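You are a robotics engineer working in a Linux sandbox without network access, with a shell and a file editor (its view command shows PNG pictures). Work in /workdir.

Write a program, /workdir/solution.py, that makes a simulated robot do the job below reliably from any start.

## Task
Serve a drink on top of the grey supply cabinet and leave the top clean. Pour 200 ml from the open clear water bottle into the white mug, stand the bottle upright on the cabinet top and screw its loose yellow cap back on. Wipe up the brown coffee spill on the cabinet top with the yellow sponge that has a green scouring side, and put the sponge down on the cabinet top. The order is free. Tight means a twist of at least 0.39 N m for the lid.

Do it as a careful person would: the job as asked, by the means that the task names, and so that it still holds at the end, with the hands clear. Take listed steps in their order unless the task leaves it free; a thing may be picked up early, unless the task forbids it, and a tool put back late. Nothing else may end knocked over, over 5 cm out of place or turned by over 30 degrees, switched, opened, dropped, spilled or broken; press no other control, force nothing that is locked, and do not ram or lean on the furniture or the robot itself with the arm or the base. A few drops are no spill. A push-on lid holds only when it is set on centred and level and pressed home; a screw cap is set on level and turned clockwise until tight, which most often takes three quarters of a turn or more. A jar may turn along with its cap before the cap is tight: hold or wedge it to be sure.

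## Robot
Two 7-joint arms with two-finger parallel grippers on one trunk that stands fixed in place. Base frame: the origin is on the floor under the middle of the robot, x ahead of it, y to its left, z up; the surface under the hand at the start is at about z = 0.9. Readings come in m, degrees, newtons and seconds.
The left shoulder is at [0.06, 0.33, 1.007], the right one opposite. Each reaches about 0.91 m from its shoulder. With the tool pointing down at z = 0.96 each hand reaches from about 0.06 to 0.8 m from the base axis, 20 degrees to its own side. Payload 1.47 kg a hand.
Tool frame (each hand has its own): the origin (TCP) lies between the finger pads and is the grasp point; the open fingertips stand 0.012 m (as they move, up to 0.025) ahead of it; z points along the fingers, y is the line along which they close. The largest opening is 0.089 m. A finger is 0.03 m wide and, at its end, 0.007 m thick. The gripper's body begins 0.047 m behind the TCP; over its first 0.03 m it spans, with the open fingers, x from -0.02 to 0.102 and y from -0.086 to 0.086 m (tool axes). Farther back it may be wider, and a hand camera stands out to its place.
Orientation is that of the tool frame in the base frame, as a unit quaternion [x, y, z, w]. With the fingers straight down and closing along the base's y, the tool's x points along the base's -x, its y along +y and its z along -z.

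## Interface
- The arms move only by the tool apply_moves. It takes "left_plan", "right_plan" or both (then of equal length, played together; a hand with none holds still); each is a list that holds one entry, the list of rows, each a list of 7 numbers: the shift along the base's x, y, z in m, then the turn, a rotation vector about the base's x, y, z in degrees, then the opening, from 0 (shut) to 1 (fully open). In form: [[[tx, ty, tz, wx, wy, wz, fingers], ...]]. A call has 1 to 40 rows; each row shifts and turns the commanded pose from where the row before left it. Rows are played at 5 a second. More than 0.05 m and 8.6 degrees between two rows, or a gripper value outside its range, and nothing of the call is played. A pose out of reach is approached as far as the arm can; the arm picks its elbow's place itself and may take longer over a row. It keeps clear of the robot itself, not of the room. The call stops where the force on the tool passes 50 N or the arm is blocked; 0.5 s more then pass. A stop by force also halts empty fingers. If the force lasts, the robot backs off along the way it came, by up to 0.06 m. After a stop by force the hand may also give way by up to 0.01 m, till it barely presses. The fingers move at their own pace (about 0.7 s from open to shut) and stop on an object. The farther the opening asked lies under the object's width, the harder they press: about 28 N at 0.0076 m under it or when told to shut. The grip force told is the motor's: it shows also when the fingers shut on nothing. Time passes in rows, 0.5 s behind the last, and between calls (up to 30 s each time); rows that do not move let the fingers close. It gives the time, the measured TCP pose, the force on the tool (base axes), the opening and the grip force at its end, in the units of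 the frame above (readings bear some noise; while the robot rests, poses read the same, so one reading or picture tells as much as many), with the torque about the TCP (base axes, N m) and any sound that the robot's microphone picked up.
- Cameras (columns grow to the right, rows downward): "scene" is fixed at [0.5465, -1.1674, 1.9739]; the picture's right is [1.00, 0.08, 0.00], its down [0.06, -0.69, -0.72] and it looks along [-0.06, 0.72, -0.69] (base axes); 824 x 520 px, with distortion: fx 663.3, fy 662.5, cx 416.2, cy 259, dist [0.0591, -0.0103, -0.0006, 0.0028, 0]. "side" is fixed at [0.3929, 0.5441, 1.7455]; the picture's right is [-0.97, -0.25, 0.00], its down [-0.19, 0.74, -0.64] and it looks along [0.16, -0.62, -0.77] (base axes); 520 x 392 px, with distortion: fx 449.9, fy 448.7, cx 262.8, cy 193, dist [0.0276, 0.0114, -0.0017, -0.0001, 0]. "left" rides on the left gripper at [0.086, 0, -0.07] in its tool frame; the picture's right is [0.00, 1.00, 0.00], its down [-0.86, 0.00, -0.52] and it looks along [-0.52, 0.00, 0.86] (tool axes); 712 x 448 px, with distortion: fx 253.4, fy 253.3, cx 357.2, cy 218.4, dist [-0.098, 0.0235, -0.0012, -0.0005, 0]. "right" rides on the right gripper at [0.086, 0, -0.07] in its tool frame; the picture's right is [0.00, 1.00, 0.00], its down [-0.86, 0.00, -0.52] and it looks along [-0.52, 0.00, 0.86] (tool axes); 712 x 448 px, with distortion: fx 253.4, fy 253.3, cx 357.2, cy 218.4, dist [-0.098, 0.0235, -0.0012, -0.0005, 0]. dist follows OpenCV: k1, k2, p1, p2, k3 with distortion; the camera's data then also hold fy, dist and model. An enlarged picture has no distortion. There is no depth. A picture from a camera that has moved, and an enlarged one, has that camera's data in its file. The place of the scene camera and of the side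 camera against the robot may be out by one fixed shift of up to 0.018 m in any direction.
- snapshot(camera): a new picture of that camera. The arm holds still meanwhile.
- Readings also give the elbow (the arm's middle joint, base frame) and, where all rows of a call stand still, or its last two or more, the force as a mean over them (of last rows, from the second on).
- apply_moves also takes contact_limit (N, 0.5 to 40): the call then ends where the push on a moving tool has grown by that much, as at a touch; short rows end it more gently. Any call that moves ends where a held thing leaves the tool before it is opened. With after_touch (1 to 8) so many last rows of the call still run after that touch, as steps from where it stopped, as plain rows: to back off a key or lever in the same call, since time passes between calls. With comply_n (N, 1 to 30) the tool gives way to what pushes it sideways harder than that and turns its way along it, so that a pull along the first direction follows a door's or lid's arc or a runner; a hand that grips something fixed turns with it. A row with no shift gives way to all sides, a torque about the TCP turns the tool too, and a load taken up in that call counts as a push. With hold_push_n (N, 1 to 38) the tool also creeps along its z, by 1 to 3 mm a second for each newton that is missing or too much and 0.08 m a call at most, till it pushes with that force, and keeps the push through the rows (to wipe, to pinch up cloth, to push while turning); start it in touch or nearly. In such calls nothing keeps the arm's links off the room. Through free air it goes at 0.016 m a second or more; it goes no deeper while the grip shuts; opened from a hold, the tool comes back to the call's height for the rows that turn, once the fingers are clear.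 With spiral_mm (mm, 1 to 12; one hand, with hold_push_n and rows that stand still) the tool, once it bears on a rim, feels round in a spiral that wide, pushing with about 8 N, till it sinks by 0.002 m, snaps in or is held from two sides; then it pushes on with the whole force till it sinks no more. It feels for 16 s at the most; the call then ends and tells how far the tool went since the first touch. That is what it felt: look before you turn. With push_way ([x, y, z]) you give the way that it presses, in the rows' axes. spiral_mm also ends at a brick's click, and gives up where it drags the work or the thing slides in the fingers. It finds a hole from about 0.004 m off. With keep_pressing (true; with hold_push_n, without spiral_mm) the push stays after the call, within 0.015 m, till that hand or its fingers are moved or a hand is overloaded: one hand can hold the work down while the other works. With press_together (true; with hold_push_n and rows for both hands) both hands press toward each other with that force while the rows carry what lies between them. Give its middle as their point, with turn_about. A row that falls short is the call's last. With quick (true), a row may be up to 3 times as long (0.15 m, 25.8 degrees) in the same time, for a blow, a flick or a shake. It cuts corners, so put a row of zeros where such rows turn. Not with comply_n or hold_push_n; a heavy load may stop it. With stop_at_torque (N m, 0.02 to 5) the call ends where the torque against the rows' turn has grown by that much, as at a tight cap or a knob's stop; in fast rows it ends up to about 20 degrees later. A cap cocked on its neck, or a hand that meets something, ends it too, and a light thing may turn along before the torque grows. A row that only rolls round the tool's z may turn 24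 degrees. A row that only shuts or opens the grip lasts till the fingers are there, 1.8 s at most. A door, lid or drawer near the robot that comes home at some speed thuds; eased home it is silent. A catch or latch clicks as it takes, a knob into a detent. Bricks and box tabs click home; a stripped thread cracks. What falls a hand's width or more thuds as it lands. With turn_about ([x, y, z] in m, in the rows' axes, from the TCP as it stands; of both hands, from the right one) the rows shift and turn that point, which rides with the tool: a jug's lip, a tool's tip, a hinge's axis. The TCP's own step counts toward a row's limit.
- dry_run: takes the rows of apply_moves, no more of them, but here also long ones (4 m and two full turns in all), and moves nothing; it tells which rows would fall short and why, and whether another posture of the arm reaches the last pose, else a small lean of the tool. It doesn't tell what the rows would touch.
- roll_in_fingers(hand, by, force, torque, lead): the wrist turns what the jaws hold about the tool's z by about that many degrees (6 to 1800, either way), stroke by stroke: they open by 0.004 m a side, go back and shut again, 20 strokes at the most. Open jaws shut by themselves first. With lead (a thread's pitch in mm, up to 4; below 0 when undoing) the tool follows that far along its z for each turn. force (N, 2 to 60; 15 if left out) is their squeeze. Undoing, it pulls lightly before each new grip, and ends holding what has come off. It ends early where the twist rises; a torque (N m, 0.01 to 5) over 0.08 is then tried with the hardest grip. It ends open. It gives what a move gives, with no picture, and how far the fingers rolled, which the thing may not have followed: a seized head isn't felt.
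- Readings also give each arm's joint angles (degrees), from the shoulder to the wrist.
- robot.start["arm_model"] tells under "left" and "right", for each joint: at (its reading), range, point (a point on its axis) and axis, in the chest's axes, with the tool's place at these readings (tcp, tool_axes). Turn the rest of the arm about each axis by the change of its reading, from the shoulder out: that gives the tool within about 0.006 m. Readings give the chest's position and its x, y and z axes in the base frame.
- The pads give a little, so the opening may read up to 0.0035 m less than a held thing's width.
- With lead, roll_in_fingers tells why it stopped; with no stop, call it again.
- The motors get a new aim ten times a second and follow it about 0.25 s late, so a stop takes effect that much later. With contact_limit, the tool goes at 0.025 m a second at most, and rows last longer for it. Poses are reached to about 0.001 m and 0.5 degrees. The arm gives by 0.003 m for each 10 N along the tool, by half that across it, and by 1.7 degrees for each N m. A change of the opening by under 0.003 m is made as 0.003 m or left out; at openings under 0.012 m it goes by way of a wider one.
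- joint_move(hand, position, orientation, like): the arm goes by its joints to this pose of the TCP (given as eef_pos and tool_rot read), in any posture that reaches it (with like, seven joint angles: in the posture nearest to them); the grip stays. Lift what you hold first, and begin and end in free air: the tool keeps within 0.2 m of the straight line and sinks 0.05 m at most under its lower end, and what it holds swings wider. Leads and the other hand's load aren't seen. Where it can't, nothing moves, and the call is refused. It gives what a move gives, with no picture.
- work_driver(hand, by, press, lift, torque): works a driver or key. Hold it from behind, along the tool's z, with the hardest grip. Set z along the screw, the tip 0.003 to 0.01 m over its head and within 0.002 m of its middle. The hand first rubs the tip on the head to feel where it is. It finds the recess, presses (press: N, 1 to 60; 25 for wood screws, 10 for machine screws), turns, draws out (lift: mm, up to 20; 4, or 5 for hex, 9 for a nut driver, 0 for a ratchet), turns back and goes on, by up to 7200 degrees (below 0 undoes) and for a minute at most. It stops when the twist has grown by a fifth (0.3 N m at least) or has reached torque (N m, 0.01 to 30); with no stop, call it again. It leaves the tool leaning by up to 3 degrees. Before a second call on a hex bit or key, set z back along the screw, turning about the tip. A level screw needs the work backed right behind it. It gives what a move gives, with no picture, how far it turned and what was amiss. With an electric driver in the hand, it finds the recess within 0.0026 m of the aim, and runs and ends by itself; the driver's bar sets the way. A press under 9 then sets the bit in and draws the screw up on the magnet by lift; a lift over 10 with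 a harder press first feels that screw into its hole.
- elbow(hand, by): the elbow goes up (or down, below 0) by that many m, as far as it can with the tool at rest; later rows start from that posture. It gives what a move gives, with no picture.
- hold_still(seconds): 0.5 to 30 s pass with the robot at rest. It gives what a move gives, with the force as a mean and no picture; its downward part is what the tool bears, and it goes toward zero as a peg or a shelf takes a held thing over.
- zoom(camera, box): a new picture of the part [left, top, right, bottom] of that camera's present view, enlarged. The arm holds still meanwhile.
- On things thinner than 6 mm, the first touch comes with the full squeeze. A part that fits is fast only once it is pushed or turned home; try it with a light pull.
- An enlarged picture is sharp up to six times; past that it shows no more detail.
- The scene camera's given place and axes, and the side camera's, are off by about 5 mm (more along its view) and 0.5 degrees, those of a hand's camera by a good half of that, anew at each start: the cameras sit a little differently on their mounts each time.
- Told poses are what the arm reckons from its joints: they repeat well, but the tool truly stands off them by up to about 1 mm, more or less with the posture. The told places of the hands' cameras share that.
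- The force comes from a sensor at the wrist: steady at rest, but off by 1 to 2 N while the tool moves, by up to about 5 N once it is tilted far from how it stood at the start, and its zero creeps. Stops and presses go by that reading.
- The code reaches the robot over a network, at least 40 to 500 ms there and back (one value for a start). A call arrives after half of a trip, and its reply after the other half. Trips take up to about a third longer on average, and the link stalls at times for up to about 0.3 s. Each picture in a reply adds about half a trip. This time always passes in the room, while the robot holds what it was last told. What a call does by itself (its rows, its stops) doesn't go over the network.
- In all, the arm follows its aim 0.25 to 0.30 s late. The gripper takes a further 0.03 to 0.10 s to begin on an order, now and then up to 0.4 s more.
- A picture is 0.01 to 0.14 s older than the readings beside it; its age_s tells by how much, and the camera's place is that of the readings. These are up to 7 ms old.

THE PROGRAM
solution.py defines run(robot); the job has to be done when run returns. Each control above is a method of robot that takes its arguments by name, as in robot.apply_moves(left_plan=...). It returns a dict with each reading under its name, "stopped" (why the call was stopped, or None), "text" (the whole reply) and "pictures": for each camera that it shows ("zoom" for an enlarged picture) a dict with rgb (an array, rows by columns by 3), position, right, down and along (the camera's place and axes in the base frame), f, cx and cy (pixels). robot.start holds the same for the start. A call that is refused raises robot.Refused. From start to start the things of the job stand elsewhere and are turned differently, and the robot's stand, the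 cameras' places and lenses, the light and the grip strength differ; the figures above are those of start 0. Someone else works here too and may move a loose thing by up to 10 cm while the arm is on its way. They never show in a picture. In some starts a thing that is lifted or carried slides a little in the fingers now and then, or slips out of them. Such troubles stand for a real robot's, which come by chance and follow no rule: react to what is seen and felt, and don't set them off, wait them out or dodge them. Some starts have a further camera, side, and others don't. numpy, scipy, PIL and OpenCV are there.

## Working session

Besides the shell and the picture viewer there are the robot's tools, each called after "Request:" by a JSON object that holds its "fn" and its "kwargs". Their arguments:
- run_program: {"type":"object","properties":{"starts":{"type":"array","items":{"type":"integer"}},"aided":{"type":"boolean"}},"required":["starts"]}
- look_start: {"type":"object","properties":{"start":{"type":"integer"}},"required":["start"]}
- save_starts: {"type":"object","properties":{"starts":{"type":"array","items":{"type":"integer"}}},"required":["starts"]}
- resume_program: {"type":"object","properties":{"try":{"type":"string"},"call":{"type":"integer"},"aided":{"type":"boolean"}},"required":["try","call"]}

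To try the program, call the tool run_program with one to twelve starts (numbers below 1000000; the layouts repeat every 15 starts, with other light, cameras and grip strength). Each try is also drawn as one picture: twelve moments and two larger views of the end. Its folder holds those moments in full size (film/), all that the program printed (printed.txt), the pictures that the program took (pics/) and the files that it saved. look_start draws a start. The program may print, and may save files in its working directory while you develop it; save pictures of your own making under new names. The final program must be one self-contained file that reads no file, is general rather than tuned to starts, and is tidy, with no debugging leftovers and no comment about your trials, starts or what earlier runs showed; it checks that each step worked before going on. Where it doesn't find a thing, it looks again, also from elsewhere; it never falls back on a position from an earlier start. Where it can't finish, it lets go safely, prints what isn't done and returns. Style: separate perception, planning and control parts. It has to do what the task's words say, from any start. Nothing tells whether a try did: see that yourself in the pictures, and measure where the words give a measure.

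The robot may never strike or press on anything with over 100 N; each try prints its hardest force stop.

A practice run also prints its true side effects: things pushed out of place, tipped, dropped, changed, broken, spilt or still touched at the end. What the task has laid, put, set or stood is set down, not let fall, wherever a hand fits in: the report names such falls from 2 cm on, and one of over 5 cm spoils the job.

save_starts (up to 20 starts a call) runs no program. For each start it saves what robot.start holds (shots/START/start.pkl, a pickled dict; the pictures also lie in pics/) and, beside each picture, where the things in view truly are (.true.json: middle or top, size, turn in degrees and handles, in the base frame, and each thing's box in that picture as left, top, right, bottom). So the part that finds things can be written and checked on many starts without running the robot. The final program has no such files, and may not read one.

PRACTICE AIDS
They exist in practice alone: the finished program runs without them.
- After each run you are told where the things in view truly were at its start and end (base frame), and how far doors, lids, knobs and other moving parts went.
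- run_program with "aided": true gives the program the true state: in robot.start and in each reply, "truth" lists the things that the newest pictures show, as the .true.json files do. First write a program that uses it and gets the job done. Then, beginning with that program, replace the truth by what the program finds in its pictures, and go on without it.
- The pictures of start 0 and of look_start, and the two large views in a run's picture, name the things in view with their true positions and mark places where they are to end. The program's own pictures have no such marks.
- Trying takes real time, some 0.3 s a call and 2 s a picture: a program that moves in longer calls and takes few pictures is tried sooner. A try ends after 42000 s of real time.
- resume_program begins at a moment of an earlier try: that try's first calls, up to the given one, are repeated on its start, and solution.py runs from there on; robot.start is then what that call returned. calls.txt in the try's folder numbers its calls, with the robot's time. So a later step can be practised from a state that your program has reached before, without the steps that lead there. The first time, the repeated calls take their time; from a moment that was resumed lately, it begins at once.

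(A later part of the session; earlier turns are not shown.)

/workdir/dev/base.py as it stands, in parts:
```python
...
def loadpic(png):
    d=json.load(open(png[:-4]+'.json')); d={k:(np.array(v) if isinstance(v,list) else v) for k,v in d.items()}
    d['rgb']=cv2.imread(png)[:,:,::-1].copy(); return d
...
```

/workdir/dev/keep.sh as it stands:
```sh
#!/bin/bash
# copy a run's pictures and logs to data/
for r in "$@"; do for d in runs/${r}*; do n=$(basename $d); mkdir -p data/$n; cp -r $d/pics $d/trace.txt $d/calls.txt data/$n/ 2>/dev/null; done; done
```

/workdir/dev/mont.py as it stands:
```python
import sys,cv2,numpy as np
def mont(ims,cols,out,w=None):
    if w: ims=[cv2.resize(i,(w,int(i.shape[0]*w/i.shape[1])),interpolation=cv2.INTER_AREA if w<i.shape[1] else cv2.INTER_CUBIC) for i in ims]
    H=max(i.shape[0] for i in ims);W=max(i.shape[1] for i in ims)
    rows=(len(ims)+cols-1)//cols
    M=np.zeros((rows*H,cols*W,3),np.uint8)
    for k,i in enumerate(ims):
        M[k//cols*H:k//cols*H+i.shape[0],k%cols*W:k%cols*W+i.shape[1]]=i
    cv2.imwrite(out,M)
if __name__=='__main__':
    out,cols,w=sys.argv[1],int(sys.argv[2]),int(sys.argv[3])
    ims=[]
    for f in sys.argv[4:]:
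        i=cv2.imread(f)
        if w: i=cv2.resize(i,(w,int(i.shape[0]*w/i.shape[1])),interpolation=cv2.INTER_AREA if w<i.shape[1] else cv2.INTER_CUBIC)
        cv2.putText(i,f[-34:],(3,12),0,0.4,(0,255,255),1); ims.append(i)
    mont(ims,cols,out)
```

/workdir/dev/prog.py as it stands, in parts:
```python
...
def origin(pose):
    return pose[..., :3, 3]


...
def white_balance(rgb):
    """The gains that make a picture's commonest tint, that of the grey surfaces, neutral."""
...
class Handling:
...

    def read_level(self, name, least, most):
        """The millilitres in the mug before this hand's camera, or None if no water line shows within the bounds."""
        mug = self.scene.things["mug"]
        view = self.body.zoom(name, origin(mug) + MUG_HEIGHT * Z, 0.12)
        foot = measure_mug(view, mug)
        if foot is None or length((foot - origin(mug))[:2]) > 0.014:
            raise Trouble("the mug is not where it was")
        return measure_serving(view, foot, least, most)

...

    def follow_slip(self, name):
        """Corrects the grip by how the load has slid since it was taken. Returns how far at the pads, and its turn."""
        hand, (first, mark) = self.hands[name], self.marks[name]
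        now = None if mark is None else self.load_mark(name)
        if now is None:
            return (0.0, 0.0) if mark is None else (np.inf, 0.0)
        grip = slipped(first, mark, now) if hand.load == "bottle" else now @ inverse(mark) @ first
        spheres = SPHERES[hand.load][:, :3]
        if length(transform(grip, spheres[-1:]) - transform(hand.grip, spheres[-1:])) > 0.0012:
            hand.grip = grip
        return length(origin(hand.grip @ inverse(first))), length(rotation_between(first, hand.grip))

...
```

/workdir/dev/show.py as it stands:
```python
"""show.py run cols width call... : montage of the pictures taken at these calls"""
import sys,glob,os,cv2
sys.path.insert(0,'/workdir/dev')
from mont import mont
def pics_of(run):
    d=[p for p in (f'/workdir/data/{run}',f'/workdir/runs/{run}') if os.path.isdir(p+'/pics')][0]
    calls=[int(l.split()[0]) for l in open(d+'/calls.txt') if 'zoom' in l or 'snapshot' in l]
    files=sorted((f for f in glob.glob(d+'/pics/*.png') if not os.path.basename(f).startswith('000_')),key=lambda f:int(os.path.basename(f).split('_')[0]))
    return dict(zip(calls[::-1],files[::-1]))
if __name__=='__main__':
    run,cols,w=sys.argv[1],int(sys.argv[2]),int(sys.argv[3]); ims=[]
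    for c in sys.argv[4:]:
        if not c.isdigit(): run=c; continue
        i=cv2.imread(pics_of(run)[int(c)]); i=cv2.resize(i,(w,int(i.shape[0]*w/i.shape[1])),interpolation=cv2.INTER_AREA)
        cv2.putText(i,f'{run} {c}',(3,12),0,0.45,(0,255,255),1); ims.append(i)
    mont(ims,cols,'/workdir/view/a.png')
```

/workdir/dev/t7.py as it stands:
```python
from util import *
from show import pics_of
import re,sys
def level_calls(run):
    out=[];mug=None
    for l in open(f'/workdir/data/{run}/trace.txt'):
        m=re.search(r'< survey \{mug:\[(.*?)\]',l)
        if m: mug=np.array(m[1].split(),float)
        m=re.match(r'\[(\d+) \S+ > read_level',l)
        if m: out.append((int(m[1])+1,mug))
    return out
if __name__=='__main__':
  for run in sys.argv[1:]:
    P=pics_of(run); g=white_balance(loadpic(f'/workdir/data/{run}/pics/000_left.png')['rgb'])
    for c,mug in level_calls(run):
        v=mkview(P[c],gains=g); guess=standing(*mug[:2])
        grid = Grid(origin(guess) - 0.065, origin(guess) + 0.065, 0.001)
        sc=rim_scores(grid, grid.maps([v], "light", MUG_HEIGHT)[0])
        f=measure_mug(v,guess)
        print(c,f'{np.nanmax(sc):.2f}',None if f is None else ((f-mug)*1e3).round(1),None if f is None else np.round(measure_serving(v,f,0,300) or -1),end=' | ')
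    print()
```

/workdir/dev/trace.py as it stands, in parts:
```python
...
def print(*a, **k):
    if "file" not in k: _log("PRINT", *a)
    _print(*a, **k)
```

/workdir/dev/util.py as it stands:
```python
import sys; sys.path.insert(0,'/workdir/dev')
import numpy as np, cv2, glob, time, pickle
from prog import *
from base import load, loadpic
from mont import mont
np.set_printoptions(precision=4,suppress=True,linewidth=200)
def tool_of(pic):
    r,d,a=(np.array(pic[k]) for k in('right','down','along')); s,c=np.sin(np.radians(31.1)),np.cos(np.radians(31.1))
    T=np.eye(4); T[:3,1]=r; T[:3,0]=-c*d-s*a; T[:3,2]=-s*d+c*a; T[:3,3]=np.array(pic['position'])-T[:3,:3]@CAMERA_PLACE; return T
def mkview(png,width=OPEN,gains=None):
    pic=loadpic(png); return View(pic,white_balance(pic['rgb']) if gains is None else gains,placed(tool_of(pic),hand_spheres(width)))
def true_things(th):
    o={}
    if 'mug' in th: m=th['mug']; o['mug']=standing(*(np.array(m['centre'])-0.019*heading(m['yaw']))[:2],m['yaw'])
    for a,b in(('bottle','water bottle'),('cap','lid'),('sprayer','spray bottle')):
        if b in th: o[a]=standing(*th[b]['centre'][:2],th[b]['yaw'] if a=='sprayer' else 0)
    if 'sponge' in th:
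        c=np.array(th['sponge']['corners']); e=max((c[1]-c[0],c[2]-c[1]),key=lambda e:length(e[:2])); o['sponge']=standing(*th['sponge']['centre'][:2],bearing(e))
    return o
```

Request:
{"fn": "run_program", "kwargs": {"starts": [2,3,4,7,8,10], "aided": true}}

```text
start 2: the program ran to its end; ended at 528 s after 379 calls; force stops 0; side effects: none; picture: runs/025_start2/film.png
truly, at the start (base frame, m): water bottle middle [0.691, -0.049, 1.006], turned 106.0 degrees; mug middle [0.576, -0.058, 0.947], turned 93.0 degrees; supply cabinet top top [0.523, -0.18, 0.9], turned -90.0 degrees; sponge middle [0.388, 0.1, 0.916]; spray bottle trigger middle [0.62, 0.147, 1.125], turned to -0.0 degrees (shut 0.0, open 20.0); lid middle [0.43, -0.12, 0.906], turned 90.0 degrees; spray bottle middle [0.62, 0.11, 1.035], turned -90.0 degrees; dust cloth middle [0.519, -0.349, 0.903], its own corners [[0.675, -0.507, 0.903], [0.677, -0.205, 0.903], [0.373, -0.197, 0.904], [0.371, -0.499, 0.904]], 100% lying open
truly, at the end (base frame, m): water bottle middle [0.457, 0.015, 1.006], turned 85.0 degrees; mug middle [0.576, -0.058, 0.947], turned 93.0 degrees; supply cabinet top top [0.523, -0.18, 0.9], turned -90.0 degrees; sponge middle [0.385, 0.105, 0.916]; lid middle [0.457, 0.015, 1.11], turned 43.0 degrees; spray bottle trigger middle [0.62, 0.147, 1.125], turned to -0.0 degrees (shut 0.0, open 20.0); dust cloth middle [0.519, -0.347, 0.903], its own corners [[0.674, -0.507, 0.903], [0.678, -0.204, 0.903], [0.374, -0.195, 0.904], [0.37, -0.497, 0.904]], 100% lying open
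truly, parts that move: spray bottle trigger turns from 0 (shut) to 20 (open) degrees: -0 at the start, -0 to -0 on the way, -0 at the end
pour: level 197 weighed 20 total 358->358 50s grip 13.8
Trouble in pouring 200 ml: the mug holds only 40 ml.
pour: level 200 weighed 188 total 362->313 53s grip 24.9
checked 200
roll (219.0, 0.5655)
gap [1.7 1.6 1.7]
The job is done.

start 3: the program ran to its end; ended at 1059 s after 616 calls; force stops 0; side effects: none; picture: runs/025_start3/film.png
truly, at the start (base frame, m): water bottle middle [0.559, -0.098, 1.006], turned -87.0 degrees; mug middle [0.711, -0.028, 0.947], turned 79.0 degrees; supply cabinet top top [0.573, -0.18, 0.9], turned -90.0 degrees; sponge middle [0.449, 0.095, 0.916]; spray bottle trigger middle [0.67, 0.147, 1.125], turned to -0.0 degrees (shut 0.0, open 20.0); lid middle [0.48, -0.12, 0.906], turned 90.0 degrees
truly, at the end (base frame, m): water bottle middle [0.401, -0.002, 1.006], turned -57.0 degrees; mug middle [0.711, -0.028, 0.947], turned 79.0 degrees; supply cabinet top top [0.573, -0.18, 0.9], turned -90.0 degrees; sponge middle [0.45, 0.106, 0.916]; lid middle [0.401, -0.002, 1.11], turned 66.0 degrees; spray bottle trigger middle [0.67, 0.147, 1.125], turned to -0.0 degrees (shut 0.0, open 20.0)
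truly, parts that move: spray bottle trigger turns from 0 (shut) to 20 (open) degrees: -0 at the start, -0 to -0 on the way, -0 at the end
pour: level 0 weighed -27 total 280->280 12s grip 15.7
Trouble in pouring 200 ml: the mug is not where it was.
pour: level 0 weighed -15 total 305->305 13s grip 14.6
Trouble in pouring 200 ml: the mug is not where it was.
pour: level 0 weighed -22 total 296->296 13s grip 16.5
Trouble in pouring 200 ml: the mug is not where it was.
pour: level 0 weighed -23 total 320->320 13s grip 20.9
Trouble in pouring 200 ml: the mug is not where it was.
pour: level 0 weighed -6 total 273->273 13s grip 18.3
Trouble in pouring 200 ml: the mug is not where it was.
pour: level 0 weighed 17 total 314->314 13s grip 17.6
Trouble in pouring 200 ml: the mug is not where it was.
pour: level 0 weighed 1 total 312->312 13s grip 19.2
Trouble in pouring 200 ml: the mug is not where it was.
pour: level 0 weighed 5 total 314->314 13s grip 18.1
Trouble in pouring 200 ml: the mug is not where it was.
roll (237.0, 0.5655)
gap [1.8 1.7 1.9]
Not done: pouring 200 ml.

start 4: the program ran to its end; ended at 359 s after 242 calls; force stops 0; side effects: none; picture: runs/025_start4/film.png
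truly, at the start (base frame, m): water bottle middle [0.556, -0.09, 1.006], turned -102.0 degrees; mug middle [0.737, -0.064, 0.947], turned 7.0 degrees; supply cabinet top top [0.573, -0.18, 0.9], turned -90.0 degrees; sponge middle [0.449, 0.124, 0.916]; spray bottle trigger middle [0.67, 0.147, 1.125], turned to -0.0 degrees (shut 0.0, open 20.0); spray bottle middle [0.67, 0.11, 1.035], turned -90.0 degrees; lid middle [0.48, -0.12, 0.906], turned 90.0 degrees
truly, at the end (base frame, m): water bottle middle [0.397, 0.002, 1.006], turned -110.0 degrees; mug middle [0.737, -0.064, 0.947], turned 7.0 degrees; supply cabinet top top [0.573, -0.18, 0.9], turned -90.0 degrees; sponge middle [0.435, 0.111, 0.916]; lid middle [0.397, 0.002, 1.11], turned 55.0 degrees; spray bottle trigger middle [0.67, 0.147, 1.125], turned to -0.0 degrees (shut 0.0, open 20.0)
truly, parts that move: spray bottle trigger turns from 0 (shut) to 20 (open) degrees: -0 at the start, -0 to -0 on the way, -0 at the end
pour: level 198 weighed 197 total 398->395 51s grip 16.8
checked 198
roll (236.0, 0.5655)
gap [1.7 1.8 1.9]
The job is done.

start 7: the program ran to its end; ended at 360 s after 213 calls; force stops 0; side effects: none; picture: runs/025_start7/film.png
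truly, at the start (base frame, m): water bottle middle [0.677, -0.079, 1.006], turned -11.0 degrees; mug middle [0.56, -0.03, 0.947], turned -57.0 degrees; supply cabinet top top [0.523, -0.18, 0.9], turned -90.0 degrees; sponge middle [0.406, 0.1, 0.916]; spray bottle trigger middle [0.62, 0.147, 1.125], turned to -0.0 degrees (shut 0.0, open 20.0); lid middle [0.43, -0.12, 0.906], turned 90.0 degrees; spray bottle middle [0.62, 0.11, 1.035], turned -90.0 degrees; dust cloth middle [0.519, -0.349, 0.903], its own corners [[0.675, -0.507, 0.903], [0.677, -0.205, 0.903], [0.373, -0.197, 0.904], [0.371, -0.499, 0.904]], 100% lying open
truly, at the end (base frame, m): water bottle middle [0.426, 0.021, 1.006], turned -26.0 degrees; mug middle [0.56, -0.03, 0.947], turned -57.0 degrees; supply cabinet top top [0.523, -0.18, 0.9], turned -90.0 degrees; sponge middle [0.38, 0.107, 0.916]; lid middle [0.426, 0.021, 1.11], turned 56.0 degrees; spray bottle trigger middle [0.62, 0.147, 1.125], turned to -0.0 degrees (shut 0.0, open 20.0); dust cloth middle [0.519, -0.349, 0.903], its own corners [[0.675, -0.507, 0.903], [0.677, -0.205, 0.903], [0.373, -0.197, 0.904], [0.371, -0.499, 0.904]], 100% lying open
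truly, parts that move: spray bottle trigger turns from 0 (shut) to 20 (open) degrees: -0 at the start, -0 to -0 on the way, -0 at the end
pour: level 205 weighed 177 total 347->343 59s grip 17.7
checked 205
roll (272.0, 0.5655)
gap [1.8 1.6 1.8]
The job is done.

start 8: the program ran to its end; ended at 630 s after 367 calls; force stops 0; side effects: none; picture: runs/025_start8/film.png
truly, at the start (base frame, m): water bottle middle [0.333, -0.136, 1.006], turned -175.0 degrees; mug middle [0.68, -0.098, 0.947], turned -85.0 degrees; supply cabinet top top [0.523, -0.23, 0.9], turned -90.0 degrees; sponge middle [0.394, 0.064, 0.916]; spray bottle trigger middle [0.62, 0.097, 1.125], turned to -0.0 degrees (shut 0.0, open 20.0); spray bottle middle [0.62, 0.06, 1.035], turned -90.0 degrees; lid middle [0.43, -0.17, 0.906], turned 90.0 degrees
truly, at the end (base frame, m): water bottle middle [0.349, -0.062, 1.006], turned -166.0 degrees; mug middle [0.68, -0.098, 0.947], turned -85.0 degrees; supply cabinet top top [0.523, -0.23, 0.9], turned -90.0 degrees; sponge middle [0.402, 0.061, 0.916]; spray bottle trigger middle [0.62, 0.097, 1.125], turned to -0.0 degrees (shut 0.0, open 20.0); dust cloth middle [0.519, -0.399, 0.903], its own corners [[0.675, -0.557, 0.903], [0.677, -0.255, 0.903], [0.373, -0.247, 0.904], [0.371, -0.549, 0.904]], 100% lying open
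truly, parts that move: spray bottle trigger turns from 0 (shut) to 20 (open) degrees: -0 at the start, -0 to -0 on the way, -0 at the end
pour: level 205 weighed 207 total 366->369 55s grip 21.1
checked 205
Trouble in screwing the cap on: the neck does not show under the hand.
Trouble in freeing the left hand: the left hand has no way to a place for the cap.
Trouble in screwing the cap on: could not find the cap.
Trouble in screwing the cap on: the bottle is not under the hand.
Trouble in screwing the cap on: the bottle is not under the hand.
Trouble in screwing the cap on: the bottle is not under the hand.
Trouble in screwing the cap on: the bottle is not under the hand.
Trouble in screwing the cap on: the bottle is not where it was.
Trouble in screwing the cap on: the bottle is not under the hand.
Not done: screwing the cap on.

start 10: the program ran to its end; ended at 386 s after 278 calls; force stops 0; side effects: none; picture: runs/025_start10/film.png
truly, at the start (base frame, m): water bottle middle [0.698, -0.164, 1.006], turned -178.0 degrees; mug middle [0.52, 0.087, 0.947], turned 92.0 degrees; supply cabinet top top [0.523, -0.23, 0.9], turned -90.0 degrees; sponge middle [0.4, 0.06, 0.916]; spray bottle trigger middle [0.62, 0.097, 1.125], turned to -0.0 degrees (shut 0.0, open 20.0); spray bottle middle [0.62, 0.06, 1.035], turned -90.0 degrees; lid middle [0.43, -0.17, 0.906], turned 90.0 degrees
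truly, at the end (base frame, m): water bottle middle [0.35, -0.043, 1.006], turned -122.0 degrees; mug middle [0.52, 0.087, 0.947], turned 92.0 degrees; supply cabinet top top [0.523, -0.23, 0.9], turned -90.0 degrees; sponge middle [0.397, 0.059, 0.916]; lid middle [0.35, -0.043, 1.11], turned 85.0 degrees; spray bottle trigger middle [0.62, 0.097, 1.125], turned to -0.0 degrees (shut 0.0, open 20.0); dust cloth middle [0.519, -0.399, 0.903], its own corners [[0.675, -0.557, 0.903], [0.677, -0.255, 0.903], [0.373, -0.247, 0.904], [0.371, -0.549, 0.904]], 100% lying open
truly, parts that move: spray bottle trigger turns from 0 (shut) to 20 (open) degrees: -0 at the start, -0 to -0 on the way, -0 at the end
Trouble in pouring 200 ml: the bottle slipped out of the right hand.
pour: level 203 weighed 209 total 363->350 53s grip 16.2
checked 202
roll (219.0, 0.5655)
gap [1.7 1.5 1.7]
The job is done.
```

```bash
cd /workdir; dev/keep.sh 025; ls data | tr '\n' ' '; ls data/025_start2/pics | wc -l; grep -E "tilt|< read_level|< follow" data/025_start2/trace.txt | cut -c1-70 | sed -n 1,75p | sed 's/follow_slip/fs/;s/read_level/L/;s/served/s/;s/total/T/' | tr '\n' ';'
```

```text
008 009 010 011 015 016 021_start0 021_start2 022_start2 023_start2 024_start1 024_start3 024_start5 025_start10 025_start2 025_start3 025_start4 025_start7 025_start8 arm.pkl survey 298
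[26 52s] < fs 0.0000,0.0000;[30 54s] < fs 0.0000,0.0000;[32 58s] < fs 0.0000,0.0000;[70 107s] < fs 0.0000,0.0000;[71 110s] tilt 0.0->70.5 s 0.0 T 358 flow 0.0;[74 115s] < fs 0.0094,0.0000;[74 115s] tilt 70.5->77.4 s 0.0 T 358 flow 0.0;[75 117s] tilt 77.4->80.4 s 0.0 T 358 flow 0.0;[78 119s] < fs 0.0094,0.0000;[78 119s] tilt 80.4->83.4 s 1.5 T 358 flow 1.5;[81 122s] < fs 0.0094,0.0000;[81 122s] tilt 83.4->84.5 s 20.9 T 358 flow 9.1;[84 123s] < fs 0.0094,0.0000;[84 123s] tilt 84.5->85.3 s 39.7 T 358 flow 10.3;[87 125s] < fs 0.0094,0.0000;[87 125s] tilt 85.3->86.2 s 59.9 T 358 flow 9.9;[90 127s] < fs 0.0106,0.0000;[90 127s] tilt 86.2->87.1 s 79.9 T 358 flow 10.0;[93 128s] < fs 0.0106,0.0000;[93 128s] tilt 87.1->87.9 s 98.1 T 358 flow 10.4;[96 130s] < fs 0.0106,0.0000;[96 130s] tilt 87.9->88.7 s 117.5 T 358 flow 10.2;[99 132s] < fs 0.0099,0.0000;[99 132s] tilt 88.7->89.7 s 137.6 T 358 flow 10.0;[102 134s] < fs 0.0099,0.0000;[102 134s] tilt 89.7->89.7 s 156.8 T 358 flow 10.2;[105 135s] < fs 0.0106,0.0000;[105 135s] tilt 89.7->89.6 s 170.2 T 358 flow 7.4;[108 137s] < fs 0.0103,0.0000;[108 137s] tilt 89.6->89.4 s 179.4 T 358 flow 5.1;[111 138s] < fs 0.0103,0.0000;[111 138s] tilt 89.4->89.3 s 185.7 T 358 flow 3.5;[114 140s] < fs 0.0103,0.0000;[114 140s] tilt 89.3->89.3 s 190.1 T 358 flow 2.4;[117 141s] < fs 0.0100,0.0000;[117 141s] tilt 89.3->89.4 s 193.5 T 358 flow 2.1;[120 143s] < fs 0.0105,0.0000;[120 143s] tilt 89.4->80.6 s 196.7 T 358 flow 2.1;[123 153s] tilt 80.6->0.0 s 196.7 T 358 flow 0.0;[130 166s] < fs inf,0.0000;[137 172s] < fs inf,0.0000;[140 177s] < fs inf,0.0000;[157 211s] < L 40.3807;[195 272s] < fs 0.0000,0.0000;[196 275s] tilt 0.0->73.1 s 40.4 T 362 flow 0.0;[199 280s] < fs 0.0019,7.7019;[199 280s] tilt 73.1->79.5 s 40.4 T 362 flow 0.0;[200 282s] tilt 79.5->82.5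 s 40.4 T 362 flow 0.0;[203 284s] < fs 0.0019,7.7019;[203 284s] tilt 82.5->85.3 s 42.6 T 362 flow 2.2;[206 287s] < fs 0.0019,7.7019;[206 287s] tilt 85.3->86.2 s 62.6 T 362 flow 10.0;[209 288s] < fs 0.0019,7.7019;[209 288s] tilt 86.2->87.0 s 81.8 T 362 flow 10.2;[212 290s] < fs 0.0019,7.7019;[212 290s] tilt 87.0->87.9 s 101.9 T 362 flow 10.0;[215 292s] < fs 0.0019,7.7019;[215 292s] tilt 87.9->88.7 s 121.1 T 362 flow 10.2;[217 294s] < L 109.3456;[218 294s] < fs 0.0019,7.7019;[218 294s] tilt 88.7->90.1 s 101.8 T 312 flow 7.5;[220 295s] < L 131.5893;[221 295s] < fs 0.0019,7.7019;[221 295s] tilt 90.1->90.9 s 124.1 T 315 flow 10.2;[223 297s] < L 153.0991;[224 297s] < fs 0.0019,7.7019;[224 297s] tilt 90.9->91.5 s 145.6 T 317 flow 10.0;[226 299s] < L 168.8865;[227 299s] < fs 0.0019,7.7019;[227 299s] tilt 91.5->91.5 s 161.4 T 315 flow 9.3;[229 300s] < L 183.7977;[230 300s] < fs 0.0019,7.7019;[230 300s] tilt 91.5->91.2 s 176.3 T 319 flow 6.8;[232 302s] < L 190.7930;[233 302s] < fs 0.0019,7.7019;
```

```bash
cd /workdir && grep -E "TRUTH water|< start_on.*(opening|azimuth)" data/025_start2/trace.txt | sed -n 1,14p | cut -c1-110; python dev/show.py 025_start2 3 476 70 74 120 130 119 214
```

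```text
[1 1s] TRUTH water bottle [ 0.691 -0.049  1.006] 0
[10 9s] < start_on [0.3897 0.0956 0.933 ]{opening:1.0000}
[47 76s] < start_on [ 0.6838 -0.0554  1.022 ]{opening:1.0000}
[58 90s] TRUTH water bottle [ 0.691 -0.048  1.046] 0
[61 94s] TRUTH water bottle [ 0.668 -0.059  1.134] 0
[62 96s] TRUTH water bottle [ 0.546 -0.068  1.181] 0
[63 97s] TRUTH water bottle [ 0.565 -0.094  1.139] 0
[63 97s] < start_on [ 0.5538 -0.1155  1.1568]{azimuth:_, spin:_, lift:0.0000}
[72 115s] TRUTH water bottle [ 0.516 -0.181  1.001] 65
[75 117s] TRUTH water bottle [ 0.518 -0.177  0.997] 72
[77 119s] TRUTH water bottle [ 0.517 -0.179  0.999] 75
[79 122s] TRUTH water bottle [ 0.518 -0.179  1.004] 78
[94 130s] TRUTH water bottle [ 0.517 -0.178  1.007] 82
[100 134s] TRUTH water bottle [ 0.515 -0.18   1.008] 84
```

View /workdir/view/a.png

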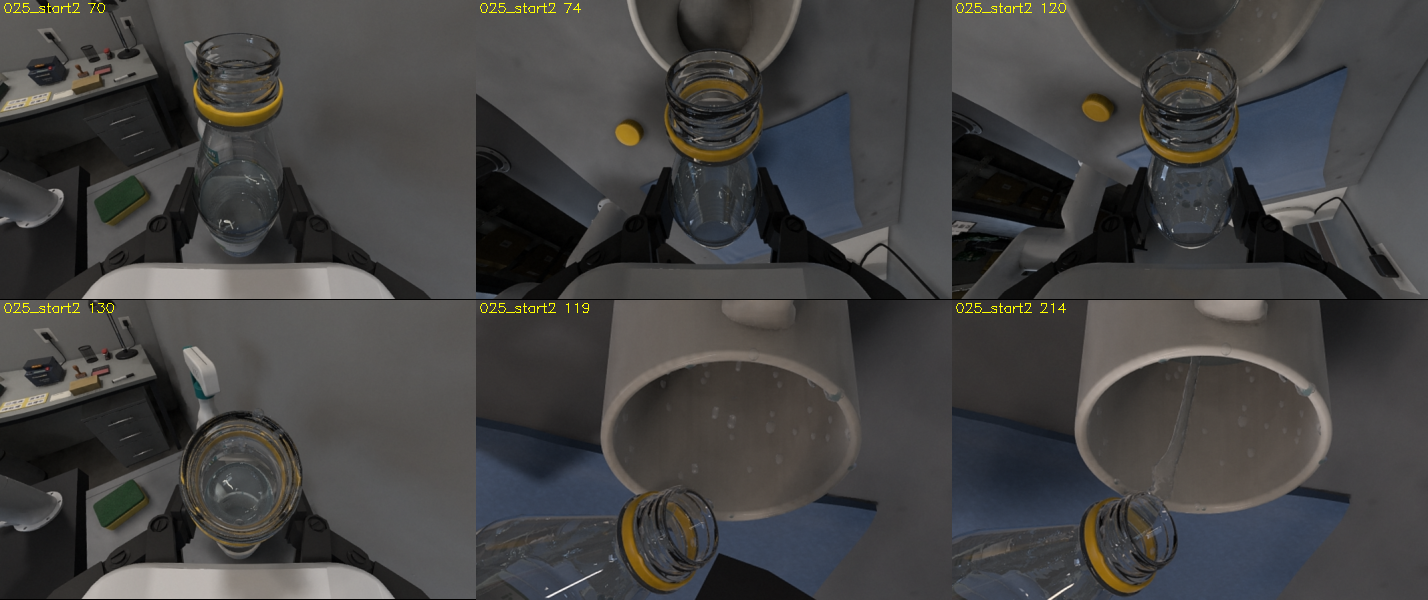

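```bash
cd /workdir && grep -E "^\[(5[4-8]|71|12[1-9]|13[0-9]|14[0-4]) " data/025_start2/trace.txt | grep -E "TRUTH|  r \[|lower" | sed -E 's/\[ *-?[0-9]+( +-?[0-9]+){6}\]//' | cut -c1-110; cd dev; python - <<'E'
from util import *
from show import pics_of
P=pics_of('025_start2');g=white_balance(loadpic('/workdir/data/025_start2/pics/000_right.png')['rgb'])
for c in (57,70,74,120,130,137,140,195,199):
    if c in P:
        T=tool_of(loadpic(P[c])); print(c,P[c][-9:],'pitch',np.degrees(np.arctan2(-T[2,2],T[2,0])).round(1),origin(T))
E
grep -E "^\[(19[5-9]|2[0-6][0-9]) " ../data/025_start2/trace.txt | grep -E "TRUTH wat|< follow" | cut -c1-80 | uniq -f2 | tail -12
```

```text
[55 86s]      r [ 0.6843 -0.056   1.0216]  w0.0596/12 [ 0.3 -0.3  0.9]  
[56 88s]      r [ 0.6843 -0.0562  1.0217]  w0.0585/17 [ 0.6 -0.4  0.7]  
[58 90s] TRUTH water bottle [ 0.691 -0.048  1.046] 0
[58 90s]      r [ 0.6842 -0.056   1.0614]  w0.0585/17 [ 0.3  0.  -2.9]  
[121 144s] TRUTH water bottle [ 0.518 -0.177  1.   ] 75
[121 144s]      r [ 0.5258 -0.1638  1.012 ]  w0.0581/17 [ 0.  -0.1 -3.2]  
[122 153s] TRUTH water bottle [ 0.518 -0.177  0.995] 52
[124 158s] TRUTH water bottle [ 0.571 -0.085  1.143] 20
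[124 158s]      r [ 0.564  -0.0974  1.1606]  w0.0573/14 [ 0.3 -0.5 -2.6]  
[132 168s] TRUTH water bottle [ 0.491 -0.086  1.126] 20
[132 168s]      r [ 0.485  -0.0993  1.144 ]  w0.0573/14 [ 0.6 -0.1 -2.6]  
[133 170s] TRUTH water bottle [0.46  0.036 1.134] 20
[133 170s]      r [0.4563 0.0222 1.1516]  w0.0573/14 [ 0.7 -0.7 -2.6]  
[134 172s] TRUTH water bottle [0.46  0.028 1.052] 21
[134 172s]      r [0.4565 0.014  1.0691]  w0.0573/14 [ 0.2 -0.2 -3. ]  
[138 174s] TRUTH water bottle [0.46  0.03  1.037] 20
[138 174s]      r [0.4564 0.016  1.0546]  w0.0573/14 [ 0.5 -0.4 -2.7]  
[138 174s] > lower right [0.4565 0.0151 1.0294] 0.0120 3.5000
[139 177s] TRUTH water bottle [0.46  0.029 1.008] 20
[139 177s]      r [0.4567 0.015  1.0256]  w0.0573/15 [ 0.1 -0.2 -0.1] stopped in row 13 (right hand): the forc
[139 177s] < lower -0.0038
[141 179s] TRUTH water bottle [0.466 0.062 1.007] 1
[141 179s]      r [0.4567 0.015  1.0256]  w0.0887/0 [ 0.2 -0.4  0.4]  
[142 180s]      r [ 0.4329 -0.0668  1.0556]  w0.0887/0 [ 0.4 -0.2  0. ]  
57 right.png pitch 20.1 [ 0.6846 -0.0555  1.0213]
70 right.png pitch 19.7 [ 0.5603 -0.1024  1.1535]
74 right.png pitch 90.3 [ 0.5221 -0.1704  1.0147]
120 right.png pitch 109.5 [ 0.524  -0.1661  1.0167]
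130 right.png pitch 19.9 [ 0.5641 -0.0969  1.1604]
137 right.png pitch 19.7 [0.4562 0.0155 1.0687]
140 right.png pitch 19.8 [0.4564 0.016  1.025 ]
195 right.png pitch 0.2 [ 0.5615 -0.105   1.1468]
199 right.png pitch 72.8 [ 0.5191 -0.1771  1.0097]
[218 294s] < follow_slip 0.0019,7.7019
[225 299s] TRUTH water bottle [ 0.514 -0.187  1.02 ] 92
[227 299s] < follow_slip 0.0019,7.7019
[236 303s] < follow_slip 0.0034,7.8823
[242 306s] < follow_slip 0.0021,8.0657
[249 312s] TRUTH water bottle [ 0.513 -0.186  1.01 ] 83
[252 326s] TRUTH water bottle [ 0.564 -0.1    1.137] 0
[258 338s] < follow_slip 0.0021,8.0657
[260 340s] TRUTH water bottle [ 0.515 -0.067  1.121] 0
[261 342s] TRUTH water bottle [0.431 0.015 1.101] 2
[262 344s] TRUTH water bottle [0.46  0.019 1.044] 1
[265 344s] < follow_slip 0.0041,7.1171
```

```bash
cd /workdir && for s in 2 3 4 7 8 10; do echo -n "s$s: "; grep -A3 "< weigh" data/025_start$s/trace.txt | grep -oE " r .*w0\.0[56][0-9]+/[0-9]+" | grep -oE "w0.*" | sed 's/w0.0//' | head -24| tr '\n' ' '; echo; done; grep -E "^\[(1[89][0-9]|2[0-6][0-9]) " data/025_start2/trace.txt | grep -oE " r .*w0\.0[56][0-9]+/[0-9]+" | grep -oE "w0.*" | sed 's/w0.0//' | tr '\n' ' '; echo; grep -E "! read_level" data/025_start3/trace.txt | head -3;  grep -E "^\[[0-9]+ [0-9]+s\] (!|< sight_from_above|> close)" data/025_start8/trace.txt | head -14 | cut -c1-100; grep -B8 -A3 "! serve" data/025_start10/trace.txt | cut -c1-200
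```

```text
s2: 596/12 585/17 585/18 581/16 588/7 555/26 555/25 555/25 596/9 581/18 596/8 562/25 
s3: 605/9 585/17 601/8 581/16 581/17 581/16 605/9 589/15 585/14 585/14 605/9 581/16 581/16 581/16 605/7 573/22 573/21 573/21 605/7 573/21 573/21 573/18 601/8 573/18 
s4: 592/6 564/18 595/7 571/17 571/18 571/18 604/8 580/18 
s7: 592/8 572/18 572/18 572/18 596/9 580/17 
s8: 592/5 557/21 592/5 561/21 561/22 557/21 587/6 557/21 592/5 557/18 
s10: 601/8 571/17 544/8 517/0 596/8 567/18 567/18 567/17 596/6 561/18 
588/7 555/26 555/25 555/25 551/25 555/25 555/25 555/26 555/25 555/26 555/26 555/26 555/26 555/26 555/26 555/25 555/25 555/26 555/26 555/26 555/26 555/26 555/25 555/26 555/25 555/25 555/25 555/26 555/26 555/26 
[118 200s] ! read_level the mug is not where it was
[174 290s] ! read_level the mug is not where it was
[229 379s] ! read_level the mug is not where it was
[169 312s] > close_bottle
[210 389s] < sight_from_above [ 0.3502 -0.0636  0.9   ]
[215 398s] < sight_from_above [ 0.3471 -0.0602  0.9   ]
[222 407s] < sight_from_above [ 0.4302 -0.1697  0.9   ]
[245 445s] ! rim_pose the neck does not show under the hand
[245 445s] ! set_cap_on the neck does not show under the hand
[245 445s] ! close_bottle the neck does not show under the hand
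[246 445s] ! start_on the left hand has no way to a place for the cap
[246 445s] ! set_down the left hand has no way to a place for the cap
[250 457s] > close_bottle
[260 467s] ! close_bottle could not find the cap
[280 498s] > close_bottle
[291 510s] ! calibrate_over_neck the bottle is not under the hand
[291 510s] ! close_bottle the bottle is not under the hand
[59 94s]      r [ 0.694  -0.1652  1.0142] [  52   19  -46  124  153   56 -150] w0.0601/8 [-0.5 -0.9  0.9]  
[60 96s]      r [ 0.6944 -0.1648  1.0142] [  52   19  -46  124  153   56 -150] w0.0571/17 [ 0.1 -0.6  2.5]  
[62 98s]      r [ 0.6947 -0.1646  1.0559] [  54   13  -47  122  150   49 -149] w0.0544/8 [-1.1  0.7  2.3]  
[62 98s] > weigh right
[63 100s] < weigh -247.7064
[63 100s] > start_on right _ the mug
[65 102s]      r [ 0.6863 -0.1775  1.1175] [  52    6  -47  119  132   47 -138] w0.0517/0 [-0.7  0.2 -0.1] stopped in row 3 (right hand): the held thing left the tool; the commanded pose is now the me
[65 102s] ! start_on the bottle slipped out of the right hand
[65 102s] ! serve the bottle slipped out of the right hand
[65 102s] PRINT Trouble in pouring 200 ml: the bottle slipped out of the right hand.
[65 102s] > free_hands
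[66 104s]      l [0.3004 0.3391 1.2803] [  39  -32  -19   88  -12  122 -164] w0.0887/0 [ 0.1  0.5 -0.3]  
```

```bash
cd /workdir && python dev/show.py 025_start3 3 476 118 174 025_start8 245 215 291 239; grep -E "^\[(21[5-9]|2[234][0-9]) " data/025_start8/trace.txt | grep -E "TRUTH|<" | grep -v make_sure | cut -c1-100; cd dev; python t7.py 025_start3
```

```text
[215 398s] < sight_from_above [ 0.3471 -0.0602  0.9   ]
[219 407s] < start_on [ 0.4327 -0.1728  0.9275]{opening:0.6000}
[222 407s] < sight_from_above [ 0.4302 -0.1697  0.9   ]
[222 407s] < refine [ 0.4302 -0.1697  0.9   ]
[227 419s] TRUTH lid [ 0.43  -0.169  0.947] 0
[229 422s] TRUTH lid [ 0.375 -0.147  1.139] 0
[230 424s] TRUTH lid [ 0.319 -0.011  1.176] 0
[231 425s] TRUTH lid [ 0.349 -0.063  1.166] 1
[231 425s] < start_on [ 0.3487 -0.0619  1.1855]{}
[233 430s] < start_on [ 0.3487 -0.0619  1.014 ]{opening:1.0000}
[236 430s] < sight_from_side [ 0.3486 -0.067   0.9   ]
[236 430s] < refine [ 0.3486 -0.067   0.9   ]
[239 438s] < sight_from_side [ 0.3486 -0.067   0.9   ]
[240 441s] < weigh -22.4261
[244 445s] < follow_slip 0.0000,0.0000
[246 445s] < follow_slip 0.0000,0.0000
118 0.88 [14.  -9.  -6.9] -1 | 174 0.96 [ 11.6 -10.2  -5.9] -1 | 229 0.81 [14.1 -9.  -6.9] -1 | 284 0.93 [13.9 -9.1 -6.4] -1 | 339 0.99 [ 10.8 -10.8  -6.2] -1 | 394 1.00 [ 11.5 -10.9  -6.1] -1 | 449 0.86 [11.3 -8.5 -5.1] -1 | 504 0.99 [12.1 -8.1 -5.2] -1 | 
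```

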